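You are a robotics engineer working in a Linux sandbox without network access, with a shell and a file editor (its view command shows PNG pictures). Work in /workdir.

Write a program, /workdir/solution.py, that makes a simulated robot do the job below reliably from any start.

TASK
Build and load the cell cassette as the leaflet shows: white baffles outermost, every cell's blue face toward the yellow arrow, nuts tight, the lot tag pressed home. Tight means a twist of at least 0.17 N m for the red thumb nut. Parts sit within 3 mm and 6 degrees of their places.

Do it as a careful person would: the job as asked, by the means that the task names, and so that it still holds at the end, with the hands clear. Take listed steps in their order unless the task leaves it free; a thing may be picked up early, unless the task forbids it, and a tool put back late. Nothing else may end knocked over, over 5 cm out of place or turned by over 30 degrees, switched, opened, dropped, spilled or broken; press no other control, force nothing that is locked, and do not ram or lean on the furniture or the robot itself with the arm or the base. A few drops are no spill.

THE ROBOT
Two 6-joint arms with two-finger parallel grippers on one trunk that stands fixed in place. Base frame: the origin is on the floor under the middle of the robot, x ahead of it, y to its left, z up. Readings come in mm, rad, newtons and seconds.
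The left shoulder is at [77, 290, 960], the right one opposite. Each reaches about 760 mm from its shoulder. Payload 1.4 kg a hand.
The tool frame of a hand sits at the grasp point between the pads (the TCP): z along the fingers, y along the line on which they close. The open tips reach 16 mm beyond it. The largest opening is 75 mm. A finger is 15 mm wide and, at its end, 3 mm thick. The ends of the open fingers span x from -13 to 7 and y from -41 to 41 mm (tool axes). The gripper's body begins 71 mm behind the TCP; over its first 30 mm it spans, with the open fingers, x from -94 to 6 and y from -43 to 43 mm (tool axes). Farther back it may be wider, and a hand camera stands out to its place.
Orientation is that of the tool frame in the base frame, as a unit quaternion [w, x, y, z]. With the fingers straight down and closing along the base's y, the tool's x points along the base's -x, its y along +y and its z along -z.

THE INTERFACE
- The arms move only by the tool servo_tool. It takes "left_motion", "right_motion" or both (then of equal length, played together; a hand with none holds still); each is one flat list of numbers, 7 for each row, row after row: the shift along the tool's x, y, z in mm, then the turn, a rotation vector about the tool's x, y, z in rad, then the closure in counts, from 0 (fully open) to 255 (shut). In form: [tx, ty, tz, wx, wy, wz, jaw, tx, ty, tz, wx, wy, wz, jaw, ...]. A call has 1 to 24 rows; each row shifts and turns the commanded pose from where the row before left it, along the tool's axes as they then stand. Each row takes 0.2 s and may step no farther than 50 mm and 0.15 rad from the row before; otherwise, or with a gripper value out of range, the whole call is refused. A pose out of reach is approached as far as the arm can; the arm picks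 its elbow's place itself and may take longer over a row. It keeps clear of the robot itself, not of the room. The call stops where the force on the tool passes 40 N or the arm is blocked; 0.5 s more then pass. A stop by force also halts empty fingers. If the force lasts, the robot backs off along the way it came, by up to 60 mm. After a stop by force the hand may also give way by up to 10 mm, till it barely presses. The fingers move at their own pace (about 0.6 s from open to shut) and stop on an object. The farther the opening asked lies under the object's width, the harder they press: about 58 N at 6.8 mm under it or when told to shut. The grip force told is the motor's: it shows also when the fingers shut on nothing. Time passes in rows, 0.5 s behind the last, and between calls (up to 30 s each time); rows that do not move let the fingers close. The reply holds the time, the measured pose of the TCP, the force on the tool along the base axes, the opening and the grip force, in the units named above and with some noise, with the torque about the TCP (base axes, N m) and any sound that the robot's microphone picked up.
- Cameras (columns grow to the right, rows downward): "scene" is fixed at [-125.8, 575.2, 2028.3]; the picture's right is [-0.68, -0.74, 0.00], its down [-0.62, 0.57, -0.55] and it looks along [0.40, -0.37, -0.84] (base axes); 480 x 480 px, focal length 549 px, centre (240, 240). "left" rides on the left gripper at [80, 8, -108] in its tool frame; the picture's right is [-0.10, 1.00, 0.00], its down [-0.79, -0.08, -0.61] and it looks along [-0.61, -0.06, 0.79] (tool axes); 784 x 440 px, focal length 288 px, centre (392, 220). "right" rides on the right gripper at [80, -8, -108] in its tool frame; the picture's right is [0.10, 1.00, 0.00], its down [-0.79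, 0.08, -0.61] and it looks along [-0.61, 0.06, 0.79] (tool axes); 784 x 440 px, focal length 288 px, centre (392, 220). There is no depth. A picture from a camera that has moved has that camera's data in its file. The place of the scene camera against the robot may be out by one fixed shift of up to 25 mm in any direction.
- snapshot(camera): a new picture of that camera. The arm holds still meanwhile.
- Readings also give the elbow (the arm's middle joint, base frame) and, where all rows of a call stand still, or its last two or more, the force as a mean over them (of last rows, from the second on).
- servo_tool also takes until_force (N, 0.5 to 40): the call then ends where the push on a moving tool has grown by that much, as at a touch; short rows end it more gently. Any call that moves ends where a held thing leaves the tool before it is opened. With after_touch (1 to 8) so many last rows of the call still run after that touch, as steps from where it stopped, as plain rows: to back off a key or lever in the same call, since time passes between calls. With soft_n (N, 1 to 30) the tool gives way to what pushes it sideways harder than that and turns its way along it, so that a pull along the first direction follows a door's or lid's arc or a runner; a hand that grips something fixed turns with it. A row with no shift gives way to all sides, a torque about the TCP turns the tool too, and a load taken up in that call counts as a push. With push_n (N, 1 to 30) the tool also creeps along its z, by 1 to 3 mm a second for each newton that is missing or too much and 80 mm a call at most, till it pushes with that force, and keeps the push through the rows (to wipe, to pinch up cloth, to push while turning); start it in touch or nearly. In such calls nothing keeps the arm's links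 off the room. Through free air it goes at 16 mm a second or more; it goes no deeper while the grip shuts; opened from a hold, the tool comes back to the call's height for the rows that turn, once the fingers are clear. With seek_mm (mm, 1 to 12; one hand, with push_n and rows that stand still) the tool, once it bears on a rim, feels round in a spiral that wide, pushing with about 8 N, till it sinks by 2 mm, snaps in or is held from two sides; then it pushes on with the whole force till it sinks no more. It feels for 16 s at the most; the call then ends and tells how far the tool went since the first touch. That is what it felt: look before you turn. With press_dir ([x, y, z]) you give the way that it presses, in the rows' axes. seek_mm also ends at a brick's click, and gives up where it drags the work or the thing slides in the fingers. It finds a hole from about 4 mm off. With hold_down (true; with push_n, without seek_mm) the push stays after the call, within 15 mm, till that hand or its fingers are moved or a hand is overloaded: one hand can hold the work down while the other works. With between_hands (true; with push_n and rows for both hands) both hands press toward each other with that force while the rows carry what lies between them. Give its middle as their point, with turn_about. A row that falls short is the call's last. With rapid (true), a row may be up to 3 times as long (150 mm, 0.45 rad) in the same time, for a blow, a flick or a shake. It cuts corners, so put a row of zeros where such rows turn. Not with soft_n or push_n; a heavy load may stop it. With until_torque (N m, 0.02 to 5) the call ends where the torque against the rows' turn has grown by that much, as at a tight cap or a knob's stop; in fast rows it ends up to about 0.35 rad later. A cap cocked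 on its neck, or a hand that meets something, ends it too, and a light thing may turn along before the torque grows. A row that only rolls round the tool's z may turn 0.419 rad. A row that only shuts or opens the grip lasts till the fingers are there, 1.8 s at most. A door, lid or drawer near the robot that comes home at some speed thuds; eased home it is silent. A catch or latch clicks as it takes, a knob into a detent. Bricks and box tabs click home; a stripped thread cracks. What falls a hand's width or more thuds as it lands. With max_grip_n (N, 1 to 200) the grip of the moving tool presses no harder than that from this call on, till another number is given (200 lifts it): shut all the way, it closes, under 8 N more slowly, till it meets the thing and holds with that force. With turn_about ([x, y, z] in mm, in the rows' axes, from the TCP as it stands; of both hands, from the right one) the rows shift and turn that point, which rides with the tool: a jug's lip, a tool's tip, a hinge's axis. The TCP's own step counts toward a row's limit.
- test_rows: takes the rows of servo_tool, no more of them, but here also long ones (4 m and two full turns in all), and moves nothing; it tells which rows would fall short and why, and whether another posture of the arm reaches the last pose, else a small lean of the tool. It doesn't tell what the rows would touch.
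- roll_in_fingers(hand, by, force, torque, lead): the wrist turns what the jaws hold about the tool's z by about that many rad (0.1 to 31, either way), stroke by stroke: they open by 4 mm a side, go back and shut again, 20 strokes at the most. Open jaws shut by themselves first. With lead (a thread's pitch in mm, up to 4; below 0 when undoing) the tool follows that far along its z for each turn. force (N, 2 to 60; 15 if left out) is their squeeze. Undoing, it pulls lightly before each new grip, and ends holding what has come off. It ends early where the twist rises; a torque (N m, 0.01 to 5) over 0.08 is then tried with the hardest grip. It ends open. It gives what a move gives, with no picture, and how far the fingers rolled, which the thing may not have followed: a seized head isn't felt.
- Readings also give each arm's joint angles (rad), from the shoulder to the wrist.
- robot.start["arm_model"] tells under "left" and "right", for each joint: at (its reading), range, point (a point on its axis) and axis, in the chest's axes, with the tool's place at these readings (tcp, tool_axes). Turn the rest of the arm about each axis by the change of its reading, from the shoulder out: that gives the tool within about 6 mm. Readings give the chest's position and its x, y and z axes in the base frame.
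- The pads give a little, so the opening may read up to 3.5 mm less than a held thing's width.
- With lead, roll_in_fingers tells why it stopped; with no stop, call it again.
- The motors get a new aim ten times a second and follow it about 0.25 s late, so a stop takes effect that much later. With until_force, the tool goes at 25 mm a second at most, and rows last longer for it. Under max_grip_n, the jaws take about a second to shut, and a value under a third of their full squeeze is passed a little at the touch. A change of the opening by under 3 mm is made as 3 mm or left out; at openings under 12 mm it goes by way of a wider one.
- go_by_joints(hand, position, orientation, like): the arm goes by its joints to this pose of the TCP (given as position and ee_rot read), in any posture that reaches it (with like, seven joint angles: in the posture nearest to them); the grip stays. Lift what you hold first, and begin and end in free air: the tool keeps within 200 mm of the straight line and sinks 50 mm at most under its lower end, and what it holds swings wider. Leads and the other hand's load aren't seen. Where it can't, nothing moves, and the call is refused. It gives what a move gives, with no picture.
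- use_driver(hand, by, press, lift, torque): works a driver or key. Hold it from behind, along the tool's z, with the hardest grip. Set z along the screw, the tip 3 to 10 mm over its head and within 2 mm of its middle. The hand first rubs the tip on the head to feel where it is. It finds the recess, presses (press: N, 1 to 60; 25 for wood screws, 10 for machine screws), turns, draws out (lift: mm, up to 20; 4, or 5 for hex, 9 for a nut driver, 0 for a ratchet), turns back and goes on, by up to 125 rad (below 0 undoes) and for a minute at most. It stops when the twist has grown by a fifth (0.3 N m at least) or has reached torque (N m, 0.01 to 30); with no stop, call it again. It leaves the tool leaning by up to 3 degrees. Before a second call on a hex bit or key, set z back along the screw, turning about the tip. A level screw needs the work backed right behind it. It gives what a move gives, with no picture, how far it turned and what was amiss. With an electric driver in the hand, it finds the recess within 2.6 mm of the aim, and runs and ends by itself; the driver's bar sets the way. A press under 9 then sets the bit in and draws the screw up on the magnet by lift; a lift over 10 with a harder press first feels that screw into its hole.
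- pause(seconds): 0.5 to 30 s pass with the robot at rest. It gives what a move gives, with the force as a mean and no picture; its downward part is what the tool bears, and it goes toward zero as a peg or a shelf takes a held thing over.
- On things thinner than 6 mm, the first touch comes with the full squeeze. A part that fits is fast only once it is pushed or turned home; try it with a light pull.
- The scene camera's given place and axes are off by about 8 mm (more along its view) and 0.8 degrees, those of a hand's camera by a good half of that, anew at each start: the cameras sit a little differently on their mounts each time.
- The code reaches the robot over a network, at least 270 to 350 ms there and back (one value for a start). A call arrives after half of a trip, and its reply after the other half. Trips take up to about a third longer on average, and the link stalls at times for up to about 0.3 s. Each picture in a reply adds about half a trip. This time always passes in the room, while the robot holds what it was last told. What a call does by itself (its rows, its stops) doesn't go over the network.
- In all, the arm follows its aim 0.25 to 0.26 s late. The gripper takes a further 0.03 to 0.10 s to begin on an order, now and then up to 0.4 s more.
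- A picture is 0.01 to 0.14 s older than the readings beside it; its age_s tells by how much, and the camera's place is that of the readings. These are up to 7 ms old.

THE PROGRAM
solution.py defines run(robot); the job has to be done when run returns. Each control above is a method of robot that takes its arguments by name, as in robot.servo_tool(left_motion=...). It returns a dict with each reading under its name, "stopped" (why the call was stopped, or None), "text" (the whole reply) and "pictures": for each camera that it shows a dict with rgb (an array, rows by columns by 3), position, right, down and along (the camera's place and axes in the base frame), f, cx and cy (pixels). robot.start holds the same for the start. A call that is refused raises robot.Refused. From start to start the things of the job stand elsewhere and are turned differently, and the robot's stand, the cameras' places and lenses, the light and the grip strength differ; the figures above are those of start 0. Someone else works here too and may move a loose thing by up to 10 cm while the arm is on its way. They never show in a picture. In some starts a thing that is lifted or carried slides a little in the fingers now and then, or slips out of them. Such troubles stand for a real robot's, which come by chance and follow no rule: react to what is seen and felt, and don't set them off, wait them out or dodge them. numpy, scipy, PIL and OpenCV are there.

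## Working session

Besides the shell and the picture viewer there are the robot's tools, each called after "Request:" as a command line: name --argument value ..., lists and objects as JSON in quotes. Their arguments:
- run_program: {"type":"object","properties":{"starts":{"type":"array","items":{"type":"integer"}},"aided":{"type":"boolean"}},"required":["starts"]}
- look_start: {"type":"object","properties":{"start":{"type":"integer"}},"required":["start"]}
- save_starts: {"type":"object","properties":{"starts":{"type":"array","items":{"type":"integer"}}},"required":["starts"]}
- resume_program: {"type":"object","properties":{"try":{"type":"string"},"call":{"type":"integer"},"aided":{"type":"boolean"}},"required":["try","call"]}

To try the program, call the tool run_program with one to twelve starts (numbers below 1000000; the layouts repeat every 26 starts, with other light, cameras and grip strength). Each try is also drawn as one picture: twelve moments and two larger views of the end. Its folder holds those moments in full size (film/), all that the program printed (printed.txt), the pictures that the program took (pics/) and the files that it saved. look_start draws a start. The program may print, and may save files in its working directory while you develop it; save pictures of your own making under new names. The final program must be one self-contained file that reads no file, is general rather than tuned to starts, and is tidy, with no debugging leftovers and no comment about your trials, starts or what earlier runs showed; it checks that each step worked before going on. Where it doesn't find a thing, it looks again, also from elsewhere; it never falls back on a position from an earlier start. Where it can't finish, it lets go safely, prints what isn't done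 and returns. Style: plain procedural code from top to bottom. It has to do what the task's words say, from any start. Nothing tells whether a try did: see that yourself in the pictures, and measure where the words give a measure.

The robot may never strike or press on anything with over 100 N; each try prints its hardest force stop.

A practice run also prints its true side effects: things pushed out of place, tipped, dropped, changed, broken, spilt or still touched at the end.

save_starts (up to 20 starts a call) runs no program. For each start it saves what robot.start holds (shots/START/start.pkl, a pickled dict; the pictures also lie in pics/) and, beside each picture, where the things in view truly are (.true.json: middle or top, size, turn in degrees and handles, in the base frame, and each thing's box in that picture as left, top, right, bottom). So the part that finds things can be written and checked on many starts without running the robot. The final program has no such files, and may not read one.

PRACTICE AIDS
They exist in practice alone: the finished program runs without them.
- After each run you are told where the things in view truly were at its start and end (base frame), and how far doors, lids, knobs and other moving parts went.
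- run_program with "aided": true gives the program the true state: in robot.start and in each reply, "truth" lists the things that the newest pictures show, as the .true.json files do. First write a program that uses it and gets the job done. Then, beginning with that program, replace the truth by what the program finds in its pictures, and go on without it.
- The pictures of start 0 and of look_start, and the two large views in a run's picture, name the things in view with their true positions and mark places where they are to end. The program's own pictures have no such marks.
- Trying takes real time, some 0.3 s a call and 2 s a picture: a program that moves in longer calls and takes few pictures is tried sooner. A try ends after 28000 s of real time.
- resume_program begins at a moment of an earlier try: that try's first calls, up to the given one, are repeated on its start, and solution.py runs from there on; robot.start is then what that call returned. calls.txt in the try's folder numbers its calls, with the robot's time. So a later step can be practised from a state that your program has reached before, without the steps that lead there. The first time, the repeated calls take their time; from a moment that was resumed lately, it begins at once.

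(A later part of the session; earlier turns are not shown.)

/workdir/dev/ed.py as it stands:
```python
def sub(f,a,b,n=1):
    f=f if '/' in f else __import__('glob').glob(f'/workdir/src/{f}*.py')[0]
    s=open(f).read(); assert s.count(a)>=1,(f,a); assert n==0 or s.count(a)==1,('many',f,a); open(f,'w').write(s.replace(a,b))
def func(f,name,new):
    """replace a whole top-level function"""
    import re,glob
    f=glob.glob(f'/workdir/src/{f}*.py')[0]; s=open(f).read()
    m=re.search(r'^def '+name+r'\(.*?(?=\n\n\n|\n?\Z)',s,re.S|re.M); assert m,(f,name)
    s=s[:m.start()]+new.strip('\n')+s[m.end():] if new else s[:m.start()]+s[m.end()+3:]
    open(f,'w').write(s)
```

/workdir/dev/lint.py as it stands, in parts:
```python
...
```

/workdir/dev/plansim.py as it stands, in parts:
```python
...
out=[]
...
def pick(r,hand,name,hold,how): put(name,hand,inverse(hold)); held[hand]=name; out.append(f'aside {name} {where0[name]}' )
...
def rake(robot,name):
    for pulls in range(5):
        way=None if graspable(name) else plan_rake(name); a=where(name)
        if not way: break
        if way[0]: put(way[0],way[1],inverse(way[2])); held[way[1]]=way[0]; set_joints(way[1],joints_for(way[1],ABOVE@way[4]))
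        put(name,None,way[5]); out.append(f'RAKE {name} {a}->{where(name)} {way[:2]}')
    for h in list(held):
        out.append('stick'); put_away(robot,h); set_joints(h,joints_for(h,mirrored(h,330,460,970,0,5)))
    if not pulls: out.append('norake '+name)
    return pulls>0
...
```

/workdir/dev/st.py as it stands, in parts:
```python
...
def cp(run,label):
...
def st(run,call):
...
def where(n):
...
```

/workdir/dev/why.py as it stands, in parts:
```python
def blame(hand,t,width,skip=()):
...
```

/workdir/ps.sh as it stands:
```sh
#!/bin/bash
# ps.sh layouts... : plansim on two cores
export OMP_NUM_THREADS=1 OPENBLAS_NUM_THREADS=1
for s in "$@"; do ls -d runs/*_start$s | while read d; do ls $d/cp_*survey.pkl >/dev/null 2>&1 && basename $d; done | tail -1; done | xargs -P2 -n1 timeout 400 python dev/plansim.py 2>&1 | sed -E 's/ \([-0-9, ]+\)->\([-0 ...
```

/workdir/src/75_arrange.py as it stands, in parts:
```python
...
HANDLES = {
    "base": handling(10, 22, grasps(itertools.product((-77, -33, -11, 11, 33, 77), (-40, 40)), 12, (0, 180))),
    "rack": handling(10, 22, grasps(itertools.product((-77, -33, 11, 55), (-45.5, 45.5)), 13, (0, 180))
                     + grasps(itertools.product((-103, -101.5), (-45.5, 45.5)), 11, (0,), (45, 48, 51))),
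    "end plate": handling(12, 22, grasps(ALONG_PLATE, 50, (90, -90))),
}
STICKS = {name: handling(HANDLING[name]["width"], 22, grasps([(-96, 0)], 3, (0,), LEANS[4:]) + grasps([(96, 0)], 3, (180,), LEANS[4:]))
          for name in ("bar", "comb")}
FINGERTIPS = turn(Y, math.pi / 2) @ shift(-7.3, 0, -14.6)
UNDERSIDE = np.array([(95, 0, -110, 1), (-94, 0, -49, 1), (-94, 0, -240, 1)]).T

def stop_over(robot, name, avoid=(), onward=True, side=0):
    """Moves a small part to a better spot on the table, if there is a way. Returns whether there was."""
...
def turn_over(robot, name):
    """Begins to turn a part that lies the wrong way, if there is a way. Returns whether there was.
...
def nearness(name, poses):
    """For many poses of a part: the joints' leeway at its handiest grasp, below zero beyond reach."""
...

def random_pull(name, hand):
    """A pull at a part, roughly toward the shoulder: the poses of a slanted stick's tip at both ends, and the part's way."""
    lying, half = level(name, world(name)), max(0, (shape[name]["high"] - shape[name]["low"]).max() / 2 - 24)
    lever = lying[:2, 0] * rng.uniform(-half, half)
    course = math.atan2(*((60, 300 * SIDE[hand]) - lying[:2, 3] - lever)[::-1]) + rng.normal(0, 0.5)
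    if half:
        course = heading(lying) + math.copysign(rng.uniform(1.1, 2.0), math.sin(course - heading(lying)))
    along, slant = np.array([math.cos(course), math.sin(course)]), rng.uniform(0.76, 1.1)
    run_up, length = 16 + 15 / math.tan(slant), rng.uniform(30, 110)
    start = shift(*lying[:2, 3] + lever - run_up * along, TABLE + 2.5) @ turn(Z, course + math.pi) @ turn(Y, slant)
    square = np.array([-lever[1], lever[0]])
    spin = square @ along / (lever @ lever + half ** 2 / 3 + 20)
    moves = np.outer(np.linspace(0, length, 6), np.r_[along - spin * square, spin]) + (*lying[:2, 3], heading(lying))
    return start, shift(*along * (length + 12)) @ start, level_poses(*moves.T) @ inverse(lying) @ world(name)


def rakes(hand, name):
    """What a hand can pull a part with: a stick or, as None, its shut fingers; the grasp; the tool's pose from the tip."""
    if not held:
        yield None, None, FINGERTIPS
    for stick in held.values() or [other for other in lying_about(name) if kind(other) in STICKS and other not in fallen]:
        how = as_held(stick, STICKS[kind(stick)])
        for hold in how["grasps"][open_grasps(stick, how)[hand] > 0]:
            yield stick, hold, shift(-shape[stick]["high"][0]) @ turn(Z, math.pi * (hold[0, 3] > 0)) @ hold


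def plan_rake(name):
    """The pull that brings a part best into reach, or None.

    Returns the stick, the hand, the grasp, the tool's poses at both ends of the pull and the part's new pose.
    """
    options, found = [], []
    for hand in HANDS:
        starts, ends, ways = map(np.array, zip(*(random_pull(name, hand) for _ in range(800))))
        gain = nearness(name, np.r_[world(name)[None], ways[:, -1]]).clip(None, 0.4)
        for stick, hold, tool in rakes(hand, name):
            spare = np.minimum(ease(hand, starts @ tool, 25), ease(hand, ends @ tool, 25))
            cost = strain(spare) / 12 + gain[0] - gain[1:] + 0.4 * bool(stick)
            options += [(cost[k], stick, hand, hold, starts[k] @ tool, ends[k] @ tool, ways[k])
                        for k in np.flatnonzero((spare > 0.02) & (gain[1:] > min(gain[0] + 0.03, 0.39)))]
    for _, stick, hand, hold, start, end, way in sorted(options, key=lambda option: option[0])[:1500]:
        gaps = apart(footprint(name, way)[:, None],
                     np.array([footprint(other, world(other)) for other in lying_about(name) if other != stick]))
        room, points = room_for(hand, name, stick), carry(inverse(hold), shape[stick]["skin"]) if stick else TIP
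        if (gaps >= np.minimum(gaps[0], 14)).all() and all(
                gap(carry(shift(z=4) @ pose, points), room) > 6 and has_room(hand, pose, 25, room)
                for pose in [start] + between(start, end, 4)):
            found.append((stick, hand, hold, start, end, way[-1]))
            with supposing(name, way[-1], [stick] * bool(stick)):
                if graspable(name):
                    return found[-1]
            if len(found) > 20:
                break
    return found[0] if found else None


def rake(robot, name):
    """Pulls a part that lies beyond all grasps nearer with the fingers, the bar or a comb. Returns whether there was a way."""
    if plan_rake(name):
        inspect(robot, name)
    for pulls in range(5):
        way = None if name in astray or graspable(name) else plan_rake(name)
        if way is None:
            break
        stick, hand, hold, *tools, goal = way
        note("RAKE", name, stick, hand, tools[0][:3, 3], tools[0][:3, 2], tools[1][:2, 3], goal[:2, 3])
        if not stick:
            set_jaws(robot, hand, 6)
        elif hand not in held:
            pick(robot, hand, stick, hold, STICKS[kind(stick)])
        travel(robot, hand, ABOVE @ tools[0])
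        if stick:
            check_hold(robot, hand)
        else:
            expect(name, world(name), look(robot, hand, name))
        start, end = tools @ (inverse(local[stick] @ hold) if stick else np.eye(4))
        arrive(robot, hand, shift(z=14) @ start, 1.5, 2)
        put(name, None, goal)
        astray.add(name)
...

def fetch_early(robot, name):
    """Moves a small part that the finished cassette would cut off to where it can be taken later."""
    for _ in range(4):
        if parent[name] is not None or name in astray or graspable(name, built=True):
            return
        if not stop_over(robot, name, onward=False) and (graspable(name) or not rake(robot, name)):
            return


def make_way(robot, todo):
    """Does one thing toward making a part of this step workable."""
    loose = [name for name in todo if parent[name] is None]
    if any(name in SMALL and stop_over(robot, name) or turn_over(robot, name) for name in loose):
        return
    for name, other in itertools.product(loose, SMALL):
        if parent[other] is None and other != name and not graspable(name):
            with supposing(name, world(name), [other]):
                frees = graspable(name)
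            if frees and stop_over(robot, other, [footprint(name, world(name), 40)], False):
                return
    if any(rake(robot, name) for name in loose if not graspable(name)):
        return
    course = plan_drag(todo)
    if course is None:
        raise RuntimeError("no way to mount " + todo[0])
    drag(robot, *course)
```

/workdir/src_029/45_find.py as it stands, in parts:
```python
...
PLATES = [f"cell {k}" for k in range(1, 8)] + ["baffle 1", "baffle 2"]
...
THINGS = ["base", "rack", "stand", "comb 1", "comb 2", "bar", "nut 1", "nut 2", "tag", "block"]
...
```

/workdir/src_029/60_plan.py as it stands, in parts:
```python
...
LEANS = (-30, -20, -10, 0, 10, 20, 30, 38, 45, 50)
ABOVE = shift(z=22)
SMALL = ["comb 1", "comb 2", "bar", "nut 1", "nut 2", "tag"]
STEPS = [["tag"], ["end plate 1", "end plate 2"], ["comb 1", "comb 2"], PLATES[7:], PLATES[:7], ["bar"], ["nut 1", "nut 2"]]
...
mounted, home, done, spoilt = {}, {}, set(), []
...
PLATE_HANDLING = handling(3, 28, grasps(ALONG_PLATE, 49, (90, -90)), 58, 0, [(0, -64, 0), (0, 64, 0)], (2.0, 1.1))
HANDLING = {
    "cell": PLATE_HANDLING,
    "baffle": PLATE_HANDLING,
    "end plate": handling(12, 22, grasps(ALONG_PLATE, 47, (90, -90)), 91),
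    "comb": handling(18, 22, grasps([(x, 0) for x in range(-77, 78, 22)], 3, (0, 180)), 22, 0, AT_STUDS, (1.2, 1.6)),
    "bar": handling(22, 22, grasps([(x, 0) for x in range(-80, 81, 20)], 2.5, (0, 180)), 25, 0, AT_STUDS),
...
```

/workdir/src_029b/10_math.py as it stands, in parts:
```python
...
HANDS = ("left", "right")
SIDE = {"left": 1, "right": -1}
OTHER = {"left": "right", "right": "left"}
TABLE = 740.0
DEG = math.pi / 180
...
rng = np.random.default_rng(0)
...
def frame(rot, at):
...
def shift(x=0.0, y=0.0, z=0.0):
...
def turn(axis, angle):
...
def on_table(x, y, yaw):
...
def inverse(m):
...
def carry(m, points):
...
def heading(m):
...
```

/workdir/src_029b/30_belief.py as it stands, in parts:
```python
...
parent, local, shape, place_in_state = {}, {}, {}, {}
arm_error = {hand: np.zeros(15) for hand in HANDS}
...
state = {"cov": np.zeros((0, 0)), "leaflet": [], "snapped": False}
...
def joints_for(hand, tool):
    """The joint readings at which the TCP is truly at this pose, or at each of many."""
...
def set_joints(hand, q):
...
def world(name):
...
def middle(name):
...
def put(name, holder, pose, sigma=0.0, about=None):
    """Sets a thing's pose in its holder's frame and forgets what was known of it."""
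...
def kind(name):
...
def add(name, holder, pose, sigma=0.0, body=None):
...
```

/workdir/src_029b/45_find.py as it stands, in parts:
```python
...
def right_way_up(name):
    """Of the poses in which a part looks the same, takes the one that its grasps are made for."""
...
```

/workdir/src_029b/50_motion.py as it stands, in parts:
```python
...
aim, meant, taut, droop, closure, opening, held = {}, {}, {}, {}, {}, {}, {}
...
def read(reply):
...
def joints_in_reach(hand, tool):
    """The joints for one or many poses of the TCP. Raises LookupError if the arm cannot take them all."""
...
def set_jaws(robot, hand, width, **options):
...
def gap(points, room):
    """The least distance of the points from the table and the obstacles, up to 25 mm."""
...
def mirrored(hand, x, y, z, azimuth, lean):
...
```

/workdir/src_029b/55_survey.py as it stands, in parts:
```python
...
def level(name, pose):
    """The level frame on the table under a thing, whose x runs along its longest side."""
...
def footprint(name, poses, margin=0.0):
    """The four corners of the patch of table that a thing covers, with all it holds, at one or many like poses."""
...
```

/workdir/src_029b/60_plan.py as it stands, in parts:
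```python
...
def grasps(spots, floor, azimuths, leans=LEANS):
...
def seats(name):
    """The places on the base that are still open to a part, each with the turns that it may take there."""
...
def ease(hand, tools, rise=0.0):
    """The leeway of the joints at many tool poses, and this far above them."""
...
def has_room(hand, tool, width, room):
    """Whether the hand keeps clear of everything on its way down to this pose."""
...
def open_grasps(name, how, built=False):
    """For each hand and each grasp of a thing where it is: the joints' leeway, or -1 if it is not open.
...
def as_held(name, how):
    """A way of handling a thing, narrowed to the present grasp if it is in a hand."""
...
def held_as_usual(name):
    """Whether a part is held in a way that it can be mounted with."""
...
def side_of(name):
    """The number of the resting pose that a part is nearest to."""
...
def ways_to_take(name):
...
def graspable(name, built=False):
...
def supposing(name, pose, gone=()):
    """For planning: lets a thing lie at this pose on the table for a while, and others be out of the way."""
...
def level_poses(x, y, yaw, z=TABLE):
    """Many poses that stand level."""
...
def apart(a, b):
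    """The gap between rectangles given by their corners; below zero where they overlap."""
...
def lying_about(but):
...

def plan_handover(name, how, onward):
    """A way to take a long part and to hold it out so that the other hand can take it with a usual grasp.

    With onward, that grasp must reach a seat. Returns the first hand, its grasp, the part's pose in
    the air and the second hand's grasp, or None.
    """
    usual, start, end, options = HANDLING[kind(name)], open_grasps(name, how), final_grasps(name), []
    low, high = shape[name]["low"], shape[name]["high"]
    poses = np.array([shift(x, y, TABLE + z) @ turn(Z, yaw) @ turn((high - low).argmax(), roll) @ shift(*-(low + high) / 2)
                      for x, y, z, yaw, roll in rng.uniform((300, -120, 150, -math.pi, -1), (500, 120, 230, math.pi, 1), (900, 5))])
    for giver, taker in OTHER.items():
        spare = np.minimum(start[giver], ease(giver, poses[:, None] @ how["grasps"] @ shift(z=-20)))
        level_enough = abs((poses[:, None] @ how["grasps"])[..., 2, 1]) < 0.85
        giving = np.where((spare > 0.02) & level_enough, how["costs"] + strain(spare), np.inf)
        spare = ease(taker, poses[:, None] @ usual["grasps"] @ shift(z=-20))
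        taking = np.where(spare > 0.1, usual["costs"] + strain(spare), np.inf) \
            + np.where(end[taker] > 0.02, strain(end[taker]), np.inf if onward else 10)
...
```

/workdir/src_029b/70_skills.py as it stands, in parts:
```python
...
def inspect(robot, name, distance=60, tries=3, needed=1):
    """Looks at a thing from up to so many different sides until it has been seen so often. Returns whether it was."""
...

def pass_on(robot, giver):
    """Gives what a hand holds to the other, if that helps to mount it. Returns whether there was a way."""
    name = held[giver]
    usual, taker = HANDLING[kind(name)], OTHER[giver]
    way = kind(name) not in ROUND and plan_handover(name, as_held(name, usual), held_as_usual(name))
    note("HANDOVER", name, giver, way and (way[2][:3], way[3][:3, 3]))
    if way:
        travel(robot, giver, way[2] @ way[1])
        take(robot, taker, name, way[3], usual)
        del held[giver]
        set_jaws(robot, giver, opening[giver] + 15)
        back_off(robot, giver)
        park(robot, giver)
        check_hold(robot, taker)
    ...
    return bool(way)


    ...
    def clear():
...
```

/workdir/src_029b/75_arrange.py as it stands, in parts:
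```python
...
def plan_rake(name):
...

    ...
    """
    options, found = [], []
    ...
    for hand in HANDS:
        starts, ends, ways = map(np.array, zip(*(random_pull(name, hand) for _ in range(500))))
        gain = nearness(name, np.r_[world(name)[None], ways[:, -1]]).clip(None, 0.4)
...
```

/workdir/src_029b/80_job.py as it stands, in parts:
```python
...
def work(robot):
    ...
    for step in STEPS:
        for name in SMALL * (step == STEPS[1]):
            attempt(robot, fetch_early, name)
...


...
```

```bash
cd /workdir && export OMP_NUM_THREADS=1 OPENBLAS_NUM_THREADS=1 && cat > /tmp/e.py <<'E'
exec(open('/workdir/dev/ed.py').read())
sub('75','FINGERTIPS = turn(Y, math.pi / 2) @ shift(-7.3, 0, -14.6)\n','')
func('75','random_pull','''
def random_pull(name, hand):
    """A pull at a part, roughly toward the shoulder: frames behind it at both ends that point backward, and its way."""
    lying, half = level(name, world(name)), max(0, (shape[name]["high"] - shape[name]["low"]).max() / 2 - 24)
    lever = lying[:2, 0] * rng.uniform(-half, half)
    course = math.atan2(*((60, 300 * SIDE[hand]) - lying[:2, 3] - lever)[::-1]) + rng.uniform(-1.1, 1.1)
    if half:
        course = heading(lying) + math.copysign(rng.uniform(1.1, 2.0), math.sin(course - heading(lying)))
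    along, length = np.array([math.cos(course), math.sin(course)]), rng.uniform(30, 120)
    start = shift(*lying[:2, 3] + lever - 23 * along, TABLE + 2.5) @ turn(Z, course + math.pi)
    square = np.array([-lever[1], lever[0]])
    spin = square @ along / (lever @ lever + half ** 2 / 3 + 20)
    moves = np.outer(np.linspace(0, length, 6), np.r_[along - spin * square, spin]) + (*lying[:2, 3], heading(lying))
    return start, shift(*along * (length + 11)) @ start, level_poses(*moves.T) @ inverse(lying) @ world(name)
''')
func('75','rakes','''
def rakes(hand, name):
    """What a hand can pull a part with: a stick or, as None, its fingers; the grasp; the tool's pose in the pull's frame.

    The fingers stand steeply behind the part. A stick lies level and sweeps a round part with its side.
    """
    round_part = kind(name) in ROUND
    for yaw, slant in itertools.product((0, -0.4, 0.4, -0.8, 0.8)[:1 if round_part else 5], (0.76, 0.9, 1.05, 1.25)):
        if not held:
            yield None, None, turn(Z, yaw) @ shift(12 / math.tan(slant)) @ turn(Y, slant + math.pi / 2) @ shift(-7.3, 0, -14.6)
    sticks = held.values() or [other for other in lying_about(name) if kind(other) in STICKS and other not in fallen]
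    for stick in sticks if round_part else ():
        how = as_held(stick, STICKS[kind(stick)])
        for hold, yaw in itertools.product(how["grasps"][open_grasps(stick, how)[hand] > 0], (-1.4, 1.4)):
            tip = shift(11) @ turn(Z, yaw) @ shift(45) @ turn(Y, 0.04)
            yield stick, hold, tip @ shift(-shape[stick]["high"][0]) @ turn(Z, math.pi * (hold[0, 3] > 0)) @ hold
''')
sub('75','set_jaws(robot, hand, 6)','set_jaws(robot, hand, 12)')
sub('75','range(800))))','range(500))))')
sub('75','''                gap(carry(shift(z=4) @ pose, points), room) > 6 and has_room(hand, pose, 25, room)''','''                gap(carry(shift(z=4) @ pose, points), room) > 6 and has_room(hand, pose, 25 if stick else 12, room)''')
E
python /tmp/e.py; cat > /tmp/t3.py <<'E'
exec(open('/workdir/dev/st.py').read()); exec(open('/workdir/dev/why.py').read())
import collections
for run,name in (('029_start11','nut 1'),('028_start13','comb 1'),('028_start8','comb 1')):
    cp(run,'survey'); print(where(name),{n:where(n) for n in THINGS})
    for i in range(3):
        t=time.time(); w=plan_rake(name)
        if w:
            with supposing(name,w[5],[w[0]]*bool(w[0])): print(w[:2],w[3][:3,3].round(),w[3][:3,2],where(name),graspable(name),time.time()-t)
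        else: print(None,time.time()-t)
E
python /tmp/t3.py
```

```text
(751, -269, -90) {'base': (534, -78, -76), 'rack': (509, -363, -11), 'stand': (586, 288, -166), 'comb 1': (492, 124, -1), 'comb 2': (466, 197, 3), 'bar': (341, -45, -97), 'nut 1': (751, -269, -90), 'nut 2': (374, -244, 130), 'tag': (618, 409, -81), 'block': (393, 268, -90)}
None 4.388520240783691
None 4.375847339630127
None 4.1928794384002686
(628, 163, -93) {'base': (448, 109, -89), 'rack': (515, -202, 1), 'stand': (491, 454, -168), 'comb 1': (628, 163, -93), 'comb 2': (388, 349, -8), 'bar': (571, 135, 89), 'nut 1': (473, -56, 105), 'nut 2': (292, 101, 42), 'tag': (477, 595, 16), 'block': (339, 420, 180)}
None 2.508518695831299
None 2.4107065200805664
None 2.484506607055664
(655, 98, -99) {'base': (486, 31, 89), 'rack': (435, -258, 17), 'stand': (571, 409, -18), 'comb 1': (655, 98, -99), 'comb 2': (525, 275, -176), 'bar': (333, 74, -95), 'nut 1': (336, -115, 26), 'nut 2': (635, -129, -46), 'tag': (322, 184, -92), 'block': (388, 369, 90)}
(None, 'left') [694. 161. 758.] [ 0.71 -0.14 -0.69] (628, 83, -73) True 0.6003940105438232
(None, 'left') [697. 188. 758.] [ 0.72 -0.07 -0.69] (631, 71, -70) True 0.5713493824005127
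(None, 'left') [695. 173. 758.] [ 0.72 -0.09 -0.69] (628, 76, -71) True 0.5929355621337891
```

```bash
cd /workdir && export OMP_NUM_THREADS=1 OPENBLAS_NUM_THREADS=1 && cat > /tmp/t3.py <<'E'
exec(open('/workdir/dev/st.py').read()); exec(open('/workdir/dev/why.py').read())
for run,name in (('029_start11','nut 1'),):
    cp(run,'survey'); print(arm_error['right'].round(2))
    for hand in HANDS:
        starts, ends, ways = map(np.array, zip(*(random_pull(name, hand) for _ in range(800))))
        gain = nearness(name, np.r_[world(name)[None], ways[:, -1]]); print(gain[0],gain.max())
        for stick,hold,tool in rakes(hand,name):
            e=np.minimum(ease(hand,starts@tool,25),ease(hand,ends@tool,25)); k=e.argmax()
            if e[k]>-0.5: print(hand,stick,None if hold is None else round(math.acos(-hold[2,2])/DEG),e.max().round(2),(e>0.02).sum(),(starts[k]@tool)[:3,3].round(),round(heading(starts[k])/DEG),gain[k+1].round(2),blame(hand,starts[k]@tool,25,[name,stick]),joints_for(hand,starts[k]@tool))
E
python /tmp/t3.py
```

```text
[ 0.01  0.   -0.   -0.04  0.04  0.06  0.01  0.   -0.   -9.99  1.81 -1.06 -0.   -0.   -0.01]
-0.46719741760308103 0.9568593334107728
-0.46719741760308103 0.9573315372283954
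right comb 1 30 0.35 63 [ 593. -193.  771.] 65 0.11 (-7.0, 'body', 'base') [0.22 1.06 1.08 0.61 1.74 0.38]
right comb 1 30 0.35 79 [ 600. -359.  771.] -60 0.15 (-7.0, 'camera', 'cell 3') [-0.15  1.06  1.08  0.61  1.31 -0.49]
right comb 1 38 0.67 99 [ 592. -193.  770.] 65 0.11 (-7.0, 'body', 'base') [0.24 0.96 1.33 0.33 1.81 0.37]
right comb 1 38 0.67 127 [ 599. -359.  770.] -60 0.15 (-7.0, 'camera', 'cell 6') [-0.17  0.96  1.33  0.33  1.24 -0.48]
right comb 1 45 0.94 127 [ 591. -193.  770.] 65 0.11 (-6.9, 'carriage', 'base') [0.26 0.9  1.51 0.1  1.87 0.35]
right comb 1 45 0.94 150 [ 598. -360.  770.] -60 0.15 (-7.0, 'camera', 'cell 3') [-0.19  0.91  1.5   0.1   1.18 -0.46]
right comb 1 50 1.01 143 [ 592. -190.  770.] 65 0.02 (-7.0, 'carriage', 'base') [ 0.28  0.89  1.59 -0.05  1.93  0.35]
right comb 1 50 0.93 164 [ 598. -360.  770.] -60 0.07 (-7.0, 'body', 'cell 3') [-0.2   0.88  1.61 -0.06  1.13 -0.44]
right comb 2 38 0.67 99 [ 592. -193.  770.] 65 0.11 (-7.0, 'body', 'base') [0.24 0.96 1.33 0.33 1.81 0.37]
right comb 2 38 0.67 127 [ 599. -359.  770.] -60 0.15 (-7.0, 'camera', 'cell 6') [-0.17  0.96  1.33  0.33  1.24 -0.48]
right comb 2 45 0.94 127 [ 591. -193.  770.] 65 0.11 (-6.9, 'carriage', 'base') [0.26 0.9  1.51 0.1  1.87 0.35]
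right comb 2 45 0.94 150 [ 598. -360.  770.] -60 0.15 (-7.0, 'camera', 'cell 3') [-0.19  0.91  1.5   0.1   1.18 -0.46]
right comb 2 50 1.01 143 [ 592. -190.  770.] 65 0.02 (-7.0, 'carriage', 'base') [ 0.28  0.89  1.59 -0.05  1.93  0.35]
right comb 2 50 0.93 164 [ 598. -360.  770.] -60 0.07 (-7.0, 'body', 'cell 3') [-0.2   0.88  1.61 -0.06  1.13 -0.44]
right bar 20 -0.01 0 [ 590. -192.  771.] 65 0.11 (-6.4, 'carriage', 'base') [0.2  1.28 0.62 1.01 1.66 0.39]
right bar 20 -0.01 0 [ 597. -360.  771.] -60 0.15 (-1.8, 'finger a', 'baffle 2') [-0.12  1.28  0.61  1.01  1.39 -0.5 ]
right bar 30 0.39 66 [ 589. -192.  771.] 65 0.11 (-7.0, 'body', 'base') [0.22 1.04 1.11 0.59 1.75 0.38]
right bar 30 0.39 86 [ 596. -360.  771.] -60 0.15 (-6.2, 'camera', 'cell 3') [-0.15  1.05  1.11  0.59  1.31 -0.49]
right bar 38 0.71 101 [ 588. -192.  771.] 65 0.11 (-6.7, 'body', 'base') [0.25 0.95 1.36 0.32 1.81 0.37]
right bar 38 0.7 133 [ 595. -361.  771.] -60 0.15 (-7.0, 'camera', 'cell 3') [-0.17  0.95  1.35  0.32  1.24 -0.48]
right bar 45 0.98 130 [ 587. -191.  770.] 65 0.11 (-7.0, 'carriage', 'base') [0.27 0.89 1.53 0.09 1.88 0.35]
right bar 45 0.97 152 [ 594. -361.  770.] -60 0.15 (-7.0, 'camera', 'cell 3') [-0.19  0.9   1.53  0.09  1.18 -0.46]
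right bar 50 1.01 143 [ 588. -189.  770.] 65 0.02 (-6.6, 'carriage', 'base') [ 0.29  0.88  1.61 -0.06  1.93  0.35]
right bar 50 0.93 168 [ 594. -361.  770.] -60 0.07 (-7.0, 'body', 'cell 3') [-0.21  0.87  1.63 -0.07  1.13 -0.44]
```

```bash
cd /workdir && export OMP_NUM_THREADS=1 OPENBLAS_NUM_THREADS=1 && cat > /tmp/e.py <<'E'
exec(open('/workdir/dev/ed.py').read())
sub('75','''        for hold, yaw in itertools.product(how["grasps"][open_grasps(stick, how)[hand] > 0], (-1.4, 1.4)):
            tip = shift(11) @ turn(Z, yaw) @ shift(45) @ turn(Y, 0.04)
''','''        for hold, yaw, slant in itertools.product(how["grasps"][open_grasps(stick, how)[hand] > 0], (-1.5, 1.5), (0.15, 0.3)):
            tip = shift(11) @ turn(Z, yaw) @ shift(5 / slant) @ turn(Y, slant)
''')
sub('75','A stick lies level and sweeps','A stick lies almost level and sweeps')
sub('75','LEANS[4:]) + grasps([(96, 0)], 3, (180,), LEANS[4:]))','LEANS[6:]) + grasps([(96, 0)], 3, (180,), LEANS[6:]))')
func('75','fetch_early','''
def bring_into_reach(robot, name):
    """Rakes a part that no hand can grasp, or sets aside one that is in the way. Returns whether there was a way."""
    if graspable(name):
        return False
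    others = [other for other in SMALL if parent[other] is None and other != name and graspable(other)]
    others.sort(key=lambda other: apart(*(footprint(n, world(n)) for n in (name, other))))
    for test in (graspable, plan_rake):
        if test(name):
            return rake(robot, name)
        for other in others[:2]:
            with supposing(name, world(name), [other]):
                frees = test(name)
            if frees and stop_over(robot, other, [footprint(name, world(name), 90)], False):
                return True
    return False


def fetch_early(robot, name):
    """Moves a small part that the finished cassette would cut off to where it can be taken later."""
    for _ in range(5):
        if parent[name] is not None or name in astray or graspable(name, built=True):
            return
        if not (stop_over(robot, name, onward=False) or bring_into_reach(robot, name)):
            return
''')
sub('75','''    for name, other in itertools.product(loose, SMALL):
        if parent[other] is None and other != name and not graspable(name):
            with supposing(name, world(name), [other]):
                frees = graspable(name)
            if frees and stop_over(robot, other, [footprint(name, world(name), 40)], False):
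                return
    if any(rake(robot, name) for name in loose if not graspable(name)):
        return
''','''    if any(bring_into_reach(robot, name) for name in loose):
        return
''')
sub('75','''    if plan_rake(name):
        inspect(robot, name)
    for pulls''','''    inspect(robot, name)
    for pulls''')
E
python /tmp/e.py; timeout 570 ./ps.sh 11 13
```

```text
028_start13 OK 48 s: tag, bar, RAKE comb 1 >(610, 178, -66) (None, 'left') | rack >(465, -202, -12) [5] | nut 1, nut 2, base >(382, 70, -81) [6] | rack >(515, -203, 1) [14]
```

```bash
cd /workdir && export OMP_NUM_THREADS=1 OPENBLAS_NUM_THREADS=1 && sed -i "s/cp(run,'survey'); print(arm_error\['right'\].round(2))/cp(run,'survey'); print(plan_rake(name) and 1)/; s/if e\[k\]>-0.5/if e[k]>0 and stick!='comb 2'/; s/,joints_for(hand,starts\[k\]@tool))/)/" /tmp/t3.py && python /tmp/t3.py; V=1 timeout 100 python -u dev/plansim.py 029_start11 | cut -c1-150 | head -20
```

```text
None
-0.46719741760308103 0.9546292594893342
-0.46719741760308103 0.9561409372232654
right comb 1 30 0.01 0 [ 591. -173.  795.] 65 0.1 (-1.8, 'finger a', 'base')
right comb 1 30 0.0 0 [ 600. -379.  795.] -60 0.01 (-1.8, 'finger b', 'baffle 2')
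right comb 1 38 0.3 40 [ 590. -173.  795.] 65 0.1 (-1.8, 'finger a', 'base')
right comb 1 38 0.3 60 [ 599. -379.  795.] -60 0.01 (-1.8, 'finger a', 'baffle 2')
right comb 1 45 0.56 73 [ 590. -173.  794.] 65 0.1 (-1.8, 'finger a', 'base')
right comb 1 45 0.22 32 [ 584. -171.  827.] 65 0.1 (-1.8, 'finger a', 'base')
right comb 1 45 0.55 91 [ 598. -379.  794.] -60 0.01 (-1.8, 'finger a', 'baffle 2')
right comb 1 45 0.22 45 [ 593. -382.  827.] -60 0.01 (1.5, 'finger b', 'baffle 2')
right comb 1 50 0.74 90 [ 589. -173.  794.] 65 0.1 (-1.8, 'finger a', 'base')
right comb 1 50 0.41 54 [ 583. -170.  826.] 65 0.1 (-1.4, 'finger a', 'base')
right comb 1 50 0.73 108 [ 598. -380.  794.] -60 0.01 (-1.8, 'finger a', 'baffle 2')
right comb 1 50 0.4 75 [ 592. -382.  826.] -60 0.01 (2.1, 'finger b', 'baffle 2')
right bar 30 0.04 4 [ 587. -172.  796.] 65 0.1 (-1.8, 'finger a', 'base')
right bar 30 0.03 3 [ 596. -380.  796.] -60 0.01 (-1.8, 'finger a', 'baffle 2')
right bar 38 0.33 44 [ 587. -172.  795.] 65 0.1 (-1.8, 'finger a', 'base')
right bar 38 0.33 64 [ 596. -381.  795.] -60 0.01 (-1.8, 'finger a', 'baffle 2')
right bar 45 0.59 76 [ 586. -171.  795.] 65 0.1 (-1.8, 'finger a', 'base')
right bar 45 0.25 33 [ 580. -169.  828.] 65 0.1 (0.1, 'finger a', 'base')
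right bar 45 0.58 93 [ 595. -381.  795.] -60 0.01 (-1.8, 'finger a', 'baffle 2')
right bar 45 0.25 51 [ 589. -384.  828.] -60 0.01 (-0.7, 'finger a', 'baffle 2')
right bar 50 0.77 92 [ 585. -171.  795.] 65 0.1 (-1.8, 'finger a', 'base')
right bar 50 0.43 59 [ 579. -169.  828.] 65 0.1 (-0.8, 'finger a', 'base')
right bar 50 0.76 112 [ 594. -381.  795.] -60 0.01 (-1.8, 'finger a', 'baffle 2')
right bar 50 0.43 78 [ 589. -384.  828.] -60 0.01 (-0.0, 'finger a', 'baffle 2')
STOPOVER tag left [422.51 454.7 ] 0
course base -12.94 -18.94 [434.28  13.1 ] -103.14 ['comb 1', 'comb 2', 'bar'] ('end plate 1', 'left')
STOPOVER comb 1 left [462.53 422.33] 0
STOPOVER comb 2 left [469.26 487.48] 0
STOPOVER bar left [476.1  366.64] 0
course rack -12.89 -18.89 [ 451.04 -402.71] -26.11 [] ('rack', 'right')
course rack 0.03 0.03 [ 508.73 -363.56] -10.67 [] ('rack', 'right')
```

```bash
cd /workdir && export OMP_NUM_THREADS=1 OPENBLAS_NUM_THREADS=1 && cat > /tmp/e.py <<'E'
exec(open('/workdir/dev/ed.py').read())
sub('80','SMALL * (step == STEPS[1])','SMALL * (step != ["tag"])')
E
python /tmp/e.py; (V=1 timeout 300 python -u dev/plansim.py 029_start11 | cut -c1-350 | tail -8) & 
cd /workdir; export OMP_NUM_THREADS=1 OPENBLAS_NUM_THREADS=1; cat > /tmp/t4.py <<'E'
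exec(open('/workdir/dev/st.py').read()); exec(open('/workdir/dev/why.py').read())
cp('028_start21','survey'); print({n:where(n) for n in THINGS},state['table'])
for n in PLATES:
    g=open_grasps(n,PLATE_HANDLING); print(n,middle(n).round(),{h:int((g[h]>0).sum()) for h in HANDS},nearness(n,world(n)[None]))
how=HANDLES['rack']; T=world('rack')@how['grasps']; e=ease('right',T,22)
for k in np.argsort(-e)[:200:12]: print(how['grasps'][k][:3,3].round(),round(math.acos(-how['grasps'][k][2,2])/DEG),e[k].round(2),blame('right',T[k],24))
E
python /tmp/t4.py; wait
```

```text
{'base': (485, 42, -86), 'rack': (532, -252, -165), 'stand': (563, 396, 17), 'comb 1': (469, 288, -3), 'comb 2': (555, 238, -2), 'bar': (358, 70, -90), 'nut 1': (623, -38, -61), 'nut 2': (684, -108, -104), 'tag': (330, 201, -110), 'block': (390, 370, 0)} (array([ 317.03, -426.76]), array([699.1 , 543.18]))
cell 1 [ 447. -275.  780.] {'left': 3, 'right': 104} [0.63]
cell 2 [ 489. -263.  780.] {'left': 1, 'right': 104} [0.56]
cell 3 [ 511. -258.  780.] {'left': 0, 'right': 102} [0.5]
cell 4 [ 468. -269.  780.] {'left': 1, 'right': 104} [0.57]
cell 5 [ 553. -246.  780.] {'left': 0, 'right': 71} [0.32]
cell 6 [ 532. -252.  780.] {'left': 0, 'right': 88} [0.44]
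cell 7 [ 574. -240.  780.] {'left': 0, 'right': 12} [0.11]
baffle 1 [ 617. -229.  780.] {'left': 0, 'right': 0} [-0.83]
baffle 2 [ 596. -234.  780.] {'left': 0, 'right': 0} [-0.4]
[-28.  46.  29.] 38 1.09 (-4.4, 'camera', 'cell 1')
[58. 46. 29.] 20 0.95 (-1.8, 'finger a', 'cell 2')
[ 59. -46.  29.] 30 0.75 (-1.8, 'finger a', 'cell 1')
[61. 46. 28.] 50 0.49 (-1.8, 'finger a', 'cell 1')
[11. 46. 28.] 0 0.05 (-1.8, 'finger a', 'cell 5')
[-33.  46.  28.] 0 -0.89 (-1.8, 'finger a', 'baffle 2')
[52. 46. 29.] 20 -0.94 (-1.8, 'finger a', 'cell 2')
[ 59. -46.  28.] 30 -1.11 (-1.8, 'finger a', 'cell 1')
[ 52. -46.  29.] 20 -1.14 (-1.8, 'finger a', 'cell 2')
[  7. -46.  29.] 30 -1.15 (-1.8, 'finger a', 'cell 3')
[ 49. -46.  28.] 45 -1.45 (-7.0, 'camera', 'baffle 1')
[  7. -46.  28.] 30 -1.73 (-7.0, 'body', 'baffle 2')
[-37. -46.  28.] 30 -2.03 (-4.8, 'carriage', 'baffle 1')
[-83. -46.  28.] 45 -2.48 (-1.8, 'finger a', 'baffle 1')
[-108.  -46.   26.] 51 -2.82 (0.8, 'body', 'leaflet')
STOPOVER tag left [422.51 454.7 ] 0
course base -12.94 -18.94 [434.28  13.1 ] -103.14 ['comb 1', 'comb 2', 'bar'] ('end plate 1', 'left')
STOPOVER comb 1 left [462.53 422.33] 0
STOPOVER comb 2 left [469.26 487.48] 0
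STOPOVER bar left [476.1  366.64] 0
course rack -13.19 -19.19 [ 449.76 -392.92] -22.74 [] ('rack', 'right')
course rack 0.04 0.04 [ 508.49 -363.76] -10.46 [] ('rack', 'right')
```

```bash
cd /workdir && export OMP_NUM_THREADS=1 OPENBLAS_NUM_THREADS=1 && cat > /tmp/e.py <<'E'
exec(open('/workdir/dev/ed.py').read())
sub('75','''+ grasps(itertools.product((-103, -101.5), (-45.5, 45.5)), 11, (0,), (45, 48, 51))),''',
'''+ grasps(itertools.product((-103, -101.5), (-45.5, 45.5)), 11, (0,), (45, 48, 51))
                     + grasps(itertools.product((103, 101.5), (-45.5, 45.5)), 11, (180,), (45, 48, 51))),''')
sub('75','(-77, -33, 11, 55), (-45.5, 45.5)','(-77, -33, 33, 77), (-45.5, 45.5)')
sub('60','def plan_handover(name, how, onward):','def plan_handover(name, how, onward, wanted=None):')
sub('60','''    With onward, that grasp must reach a seat. Returns the first hand, its grasp, the part's pose in
    the air and the second hand's grasp, or None.
''','''    With onward, that grasp must reach a seat, unless a certain hand and grasp are wanted. Returns the
    first hand, its grasp, the part's pose in the air and the second hand's grasp, or None.
''')
sub('60','''    low, high = shape[name]["low"], shape[name]["high"]
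    poses = np.array([shift(x''','''    if wanted:
        usual, end = dict(usual, grasps=wanted[1][None], costs=np.zeros(1)), {wanted[0]: 1, OTHER[wanted[0]]: -1}
    low, high = shape[name]["low"], shape[name]["high"]
    poses = np.array([shift(x''')
sub('70','def pass_on(robot, giver):','def pass_on(robot, giver, wanted=None):')
sub('70','as_held(name, usual), held_as_usual(name))','as_held(name, usual), held_as_usual(name), wanted)')
func('75','rakes','''
def rakes(hand, name):
    """What a hand can pull a part with: a stick or, as None, its fingers; the grasp; the tool's pose in the pull's frame.

    The fingers stand steeply behind the part. A stick lies almost level and sweeps a round part with its side.
    The last item is the extra cost, which is highest if the other hand has to bring the stick.
    """
    round_part = kind(name) in ROUND
    for yaw, slant in itertools.product((0, -0.4, 0.4, -0.8, 0.8)[:1 if round_part else 5], (0.76, 0.9, 1.05, 1.25)):
        if not held:
            yield None, None, turn(Z, yaw) @ shift(12 / math.tan(slant)) @ turn(Y, slant + math.pi / 2) @ shift(-7.3, 0, -14.6), 0
    sticks = held.values() or [other for other in lying_about(name) if kind(other) in STICKS and graspable(other)]
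    for stick in sticks if round_part and OTHER[hand] not in held else ():
        how = as_held(stick, STICKS[kind(stick)])
        ways = zip(how["grasps"], open_grasps(stick, how)[hand])
        for (hold, spare), yaw, slant in itertools.product(ways, (-1.5, 1.5), (0.15, 0.3)):
            tip = shift(11) @ turn(Z, yaw) @ shift(5 / slant) @ turn(Y, slant) @ shift(-shape[stick]["high"][0])
            yield stick, hold, tip @ turn(Z, math.pi * (hold[0, 3] > 0)) @ hold, 0.4 if spare > 0 else 1.2
''')
sub('75','for stick, hold, tool in rakes(hand, name):','for stick, hold, tool, extra in rakes(hand, name):')
sub('75','+ 0.4 * bool(stick)','+ extra')
sub('75','key=lambda option: option[0])[:1500]:','key=lambda option: option[0])[:4000]:')
sub('75','''            pick(robot, hand, stick, hold, STICKS[kind(stick)])
''','''            fetch_stick(robot, hand, stick, hold)
''')
sub('75','def rake(robot, name):','''def fetch_stick(robot, hand, stick, hold):
    """Takes a stick with this grasp, from the table or else from the other hand."""
    how = HANDLING[kind(stick)]
    if open_grasps(stick, dict(how, grasps=hold[None]))[hand][0] > 0:
        pick(robot, hand, stick, hold, how)
        return
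    way = plan_handover(stick, how, True, (hand, hold))
    if way:
        pick(robot, way[0], stick, way[1], how)
    if not (way and pass_on(robot, way[0], (hand, hold))):
        raise LookupError("no way to fetch " + stick)


def rake(robot, name):''')
sub('/workdir/dev/plansim.py',"        if way[0]: put(","        if way[0] and way[1] not in held: out.append(f'handover {bool(plan_handover(way[0],HANDLING[kind(way[0])],True,way[1:3]))}')\n        if way[0]: put(")
E
python /tmp/e.py; timeout 570 ./ps.sh 11 21
```

```text
028_start21 OK 42 s: tag, nut 1, comb 2, nut 1, rack >(467, -207, -178) [5] | rack >(531, -252, -165) [14]
029_start11 OK 161 s: tag, comb 1, comb 2, bar, base >(434, 13, -103) [2] | handover True | RAKE nut 1 >(696, -363, -90) ('bar', 'right') | RAKE nut 1 >(672, -384, -90) ('bar', 'right') | stick->(564, -181, -163) | rack >(450, -397, -24) [5] | rack >(511, -363, -11) [14]
```

```bash
cd /workdir && export OMP_NUM_THREADS=1 OPENBLAS_NUM_THREADS=1 && cat > /tmp/e.py <<'E'
exec(open('/workdir/dev/ed.py').read())
sub('75','''        if not (stop_over(robot, name, onward=False) or bring_into_reach(robot, name)):
            return
''','''        if not (stop_over(robot, name, onward=False) or turn_over(robot, name) or bring_into_reach(robot, name)):
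            return
''')
E
python /tmp/e.py; python dev/lint.py | grep -v 'unused local'; cat > dev/dropsim.py <<'E'
"""dropsim.py run seed: job logic with ideal skills; every part is dropped once onto a random free spot and side"""
_n=__name__; __name__='x'; exec(open('/workdir/dev/plansim.py').read())
def travel(r,hand,pose): set_joints(hand,joints_in_reach(hand,pose))
def park(r,hand): travel(r,hand,mirrored(hand,330,460,970,0,5))
def take(r,hand,name,hold,how): put(name,hand,inverse(hold)); held[hand]=name; out.append('H')
def set_jaws(*a,**k): pass
back_off=check_hold=set_jaws
def pick(r,hand,name,hold,how):
    travel(r,hand,ABOVE@world(name)@hold); put(name,hand,inverse(hold)); held[hand]=name; out.append('p')
def set_down(r,hand,spot): n=held.pop(hand); put(n,None,spot); out.append(f's{side_of(n)}'); park(r,hand)
dropped=set()
def transfer(r,name,hand,hold,seat):
    held.pop(hand,None); park(r,hand)
    if name not in dropped and name not in PLATES[2:7]:
        dropped.add(name); a,b=world(name)[:2,3],(world('base')@seat)[:2,3]; fallen.add(name); home.pop(name,None)
        side=drng.choice({'cell':[1,2],'baffle':[1,2]}.get(kind(name),len(RESTS[kind(name)])))
        for k in range(999):
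            put(name,None,on_table(*a+(b-a)*drng.uniform(0,.8)+drng.normal(0,30+k/4,2),drng.uniform(-3.2,3.2))@RESTS[kind(name)][side])
            if middle(name)[0]>260 and min(apart(footprint(name,world(name)),footprint(o,world(o))) for o in lying_about(name))>0: break
        right_way_up(name); out.append(f'\n {name} side {side} {where(name)}:'); return
    put(name,'base',seat); mounted[name]=seat
VERB=int(os.environ.get('V',0)); r=sys.argv[1]; drng=np.random.default_rng(int(sys.argv[2]))
cp(r,'survey'); t=time.time(); _adv=advance
def advance(robot,todo):
    try: _adv(robot,todo)
    except RuntimeError as e:
        n=[n for n in todo if n in fallen and parent[n] is None] or todo; n=n[0]; out.append('FAIL '+str(e)); held.clear(); s=seats(n)[0,0]; put(n,'base',s); mounted[n]=s; done.add(n)
try: work(None); res='OK'
except RuntimeError as e: res='FAIL '+str(e)
print(r,res,round(time.time()-t),'s:',' '.join(o[:38] for o in out),flush=True)
E
(timeout 560 python dev/dropsim.py 029_start1 0 & timeout 560 python dev/dropsim.py 029_start14 1; wait) 2>&1 | cut -c1-200
```

```text
unused top: ['_', '_load', 'hand_over', 'os']
```

```bash
cd /workdir && export OMP_NUM_THREADS=1 OPENBLAS_NUM_THREADS=1; grep -n hand_over -r src dev/*.py solution.py | cut -c1-120; python - <<'E'
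s=open('dev/dropsim.py').read()
s=s.replace("    try: _adv(robot,todo)\n","    try:\n        _adv(robot,todo); print(' '.join(o[:38] for o in out),f'[{time.time()-t:.0f}]',end=' ',flush=True); out.clear()\n")
open('dev/dropsim.py','w').write(s)
E
(timeout 150 python dev/dropsim.py 029_start1 0 > /tmp/a.txt & timeout 150 python dev/dropsim.py 029_start14 1 > /tmp/b.txt; wait); cut -c1-250 /tmp/a.txt; echo; cut -c1-250 /tmp/b.txt
```

```text
solution.py:429:def hand_over(name, holder, sigma):
p s0 [1] 
 tag side 1 (511, 377, -65): [1] 

handover True RAKE tag (757, 140, 165)->(719, 233, 1 stick s0 [17] handover False RAKE tag (719, 233, 165)->(692, 211, 1 stick s0 [74] p s0 p s0 p s0 p s0 p s0 DRAG base (612, -39, 2)->(514, -50, 68 [143] 
```

```bash
cd /workdir && export OMP_NUM_THREADS=1 OPENBLAS_NUM_THREADS=1 && cat > /tmp/t4.py <<'E'
exec(open('/workdir/dev/st.py').read())
for r in ('028_start14','029_start14','015_start14'):
    try: cp(r,'survey'); print({n:where(n) for n in THINGS},[(inverse(o[0])[:2,3].round(),round(heading(inverse(o[0]))/DEG),o[1][0,1,1].round()) for o in state['leaflet']])
    except Exception as e: print(e)
E
python /tmp/t4.py; grep 'find tag' runs/029_start14/log.txt | sed -E 's/ +/ /g' | awk '$(NF-2)>0.7' | head; grep -m5 'fit tag' runs/029_start14/log.txt; cat > /tmp/prof.py <<'E'
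import cProfile,pstats,signal,sys
sys.argv=['x','029_start1','0']
def stop(*a): raise KeyboardInterrupt
signal.signal(signal.SIGALRM,stop); signal.alarm(40)
p=cProfile.Profile(); p.enable()
try: exec(open('/workdir/dev/dropsim.py').read())
except KeyboardInterrupt: pass
p.disable(); pstats.Stats(p).sort_stats('cumtime').print_stats(14)
E
python /tmp/prof.py | tail -18 | cut -c1-120
```

```text
{'base': (612, -40, 2), 'rack': (547, -365, 18), 'stand': (566, 236, 0), 'comb 1': (570, 383, 9), 'comb 2': (491, 129, 15), 'bar': (411, -70, -92), 'nut 1': (468, -181, 139), 'nut 2': (497, -229, 85), 'tag': (757, 138, 161), 'block': (441, 222, -180)} [(array([ 864., -379.]), 12, np.float64(426.0))]
{'base': (612, -39, 2), 'rack': (548, -364, 18), 'stand': (565, 237, 1), 'comb 1': (569, 384, 9), 'comb 2': (491, 129, 15), 'bar': (411, -70, -92), 'nut 1': (469, -181, 159), 'nut 2': (498, -229, -58), 'tag': (757, 140, 165), 'block': (440, 222, 1)} [(array([ 867., -377.]), 12, np.float64(426.0))]
{'base': (609, -40, 2), 'rack': (545, -366, 18), 'stand': (562, 237, 0), 'comb 1': (566, 384, 9), 'comb 2': (487, 129, 15), 'bar': (408, -70, -92), 'nut 1': (466, -181, -121), 'nut 2': (495, -229, -147), 'tag': (741, 144, -21), 'block': (437, 222, -89)} [(array([ 855., -375.]), 11, np.float64(422.0))]
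6 15.9 find tag 750.16 148.64 -23.54 0.88 0.97 1.0
6 15.9 find tag 750.23 150.21 -3.78 0.89 0.98 1.0
6 15.9 find tag 746.19 149.87 168.0 0.92 0.69 1.0
6 15.9 find tag 738.11 152.81 177.0 0.9 0.67 1.0
6 15.9 find tag 734.28 148.62 -157.23 0.86 0.68 1.0
6 15.9 find tag 750.16 148.64 156.46 0.93 0.69 1.0
6 15.9 find tag 750.23 150.21 176.22 0.93 0.67 1.0
10 36.2   fit tag 0 0.97 40.56
16 51.4   fit tag 0 0.77 59.32
16 51.4   fit tag 1 0.72 59.51
16 51.4   fit tag 4 0.74 59.16
18 56.3   fit tag 0 0.72 54.9

   ncalls  tottime  percall  cumtime  percall filename:lineno(function)
    519/1    0.008    0.000   40.001   40.001 {built-in method builtins.exec}
        1    0.000    0.000   38.913   38.913 src:2740(work)
        3    0.000    0.000   38.913   12.971 src:2730(attempt)
        3    0.000    0.000   38.913   12.971 <string>:24(advance)
        3    0.000    0.000   38.913   12.971 src:2699(advance)
        2    0.000    0.000   38.814   19.407 src:2589(make_way)
4694/4279    0.003    0.000   32.447    0.008 {built-in method builtins.any}
       46    0.208    0.005   30.196    0.656 src:1758(plan_stopover)
        1    0.002    0.002   27.636   27.636 src:2509(plan_drag)
        1    0.001    0.001   23.480   23.480 src:2473(best_course)
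       14    0.001    0.000   20.174    1.441 src:2494(workable)
       40    0.000    0.000   19.088    0.477 src:2504(<genexpr>)
     7052    0.076    0.000   16.986    0.002 src:1544(has_room)
     7202    0.010    0.000   15.166    0.002 {built-in method builtins.all}
```

```bash
cd /workdir && export OMP_NUM_THREADS=1 OPENBLAS_NUM_THREADS=1 && grep -E 'RAKE|STOPOVER|TRANSFER tag|TROUBLE' runs/028_start14/log.txt | sed -E 's/ +/ /g' | cut -c1-150 | head -12; cat > /tmp/t4.py <<'E'
exec(open('/workdir/dev/st.py').read()); exec(open('/workdir/dev/why.py').read())
cp('029_start1','survey')
for name,side in (('tag',1),('nut 1',1),('nut 1',2),('nut 1',3)):
    put(name,None,on_table(511,377,0.3)@RESTS[kind(name)][side]); fallen.add(name); right_way_up(name); print(name,side,side_of(name),len(ways_to_take(name)))
    for yaw in (0,.8,1.6,2.4):
        put(name,None,on_table(511,377,yaw)@RESTS[kind(name)][side])
        for how in ways_to_take(name)[1:]:
            g=open_grasps(name,how); leans=[round(math.degrees(math.acos(-(world(name)@p)[2,2]))) for p in how['grasps'][g['left']>0]]
            res=[]
            for s in range(side):
                T=on_table(400,330,0)@RESTS[kind(name)][s]@how['grasps'][g['left']>0]
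                ok=[blame('left',t,how['jaws'],THINGS+PLATES) for t in T]; res.append((s,max(ok) if ok else None))
            print(' ',yaw,sorted(set(leans)),res)
    put(name,None,on_table(511,577,0))
E
python /tmp/t4.py
```

```text
24 90.8 RAKE tag comb 1 left [698.03 143.82 781.52] [ 0.95 -0.07 -0.31] [582.56 152.3 ] [653.45 145.3 ]
46 143.5 RAKED tag False [755.9 134.1]
46 143.5 RAKE tag comb 1 left [692.49 145.39 788.52] [ 0.92 -0.14 -0.37] [584.4 161.61] [659.68 148.54]
56 169.7 RAKED tag False [700.91 146.95]
56 169.7 RAKE tag comb 1 left [638.85 131.08 789.15] [ 0.88 0.28 -0.38] [563.83 107.35] [637.34 126.84]
64 188.3 RAKED tag False [674.39 133.97]
64 188.3 RAKE tag comb 1 left [609.4 121.33 794.24] [ 0.88 0.22 -0.42] [504.12 95.12] [580.75 110.66]
73 210.2 RAKED tag False [662.85 110.16]
86 239.8 STOPOVER tag left [491.45 357.97]
111 292.3 STOPOVER tag left [382.6 345.73]
135 341.7 TRANSFER tag left [-141.3 -55.3 16. ] [ 0. -0.54 -0.84]
244 571.5 STOPOVER comb 2 right [ 594.06 -495.42]
tag 1 1 2
  0 [0, 20, 48] [(0, (-104.5, 'camera', 'table'))]
  0.8 [0] [(0, (-104.5, 'camera', 'table'))]
  1.6 [0, 20] [(0, (-54.9, 'camera', 'table'))]
  2.4 [48] [(0, (-7.7, 'heel a', 'table'))]
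nut 1 1 1 3
  0 [0, 20, 48] [(0, (-1.8, 'finger b', 'end plate 1'))]
  0 [8, 30, 50] [(0, (-1.8, 'finger b', 'end plate 1'))]
  0.8 [0] [(0, (-1.8, 'finger b', 'end plate 1'))]
  0.8 [8] [(0, (-1.8, 'finger b', 'end plate 1'))]
  1.6 [0, 20] [(0, (-1.1, 'finger a', 'table'))]
  1.6 [8] [(0, (-1.8, 'finger b', 'end plate 1'))]
  2.4 [48] [(0, (-1.8, 'finger a', 'end plate 1'))]
  2.4 [] [(0, None)]
nut 1 2 2 3
  0 [2] [(0, (-97.8, 'camera', 'table')), (1, (-0.1, 'finger b', 'end plate 1'))]
  0 [0, 20, 48] [(0, (-105.9, 'camera', 'table')), (1, (-1.8, 'finger b', 'end plate 1'))]
  0.8 [2] [(0, (-97.8, 'camera', 'table')), (1, (-0.1, 'finger b', 'end plate 1'))]
  0.8 [0] [(0, (-105.9, 'camera', 'table')), (1, (-1.8, 'finger b', 'end plate 1'))]
  1.6 [2, 30] [(0, (-25.6, 'camera', 'table')), (1, (-0.1, 'finger b', 'end plate 1'))]
  1.6 [0, 20] [(0, (-56.3, 'camera', 'table')), (1, (-1.8, 'finger b', 'end plate 1'))]
  2.4 [30, 50] [(0, (-6.4, 'heel a', 'table')), (1, (0.4, 'finger a', 'end plate 1'))]
  2.4 [48] [(0, (-9.1, 'heel a', 'table')), (1, (-0.4, 'finger a', 'end plate 1'))]
nut 1 3 3 2
  0 [0, 20, 48] [(0, (-241.2, 'body', 'table')), (1, (-193.6, 'body', 'table')), (2, (-100.4, 'camera', 'table'))]
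  0.8 [0] [(0, (-258.6, 'body', 'table')), (1, (-193.6, 'body', 'table')), (2, (-100.4, 'camera', 'table'))]
  1.6 [0, 20] [(0, (-245.8, 'body', 'table')), (1, (-155.6, 'camera', 'table')), (2, (-50.8, 'camera', 'table'))]
  2.4 [48] [(0, (-241.2, 'body', 'table')), (1, (-101.6, 'body', 'table')), (2, (-7.0, 'body', 'chest'))]
```

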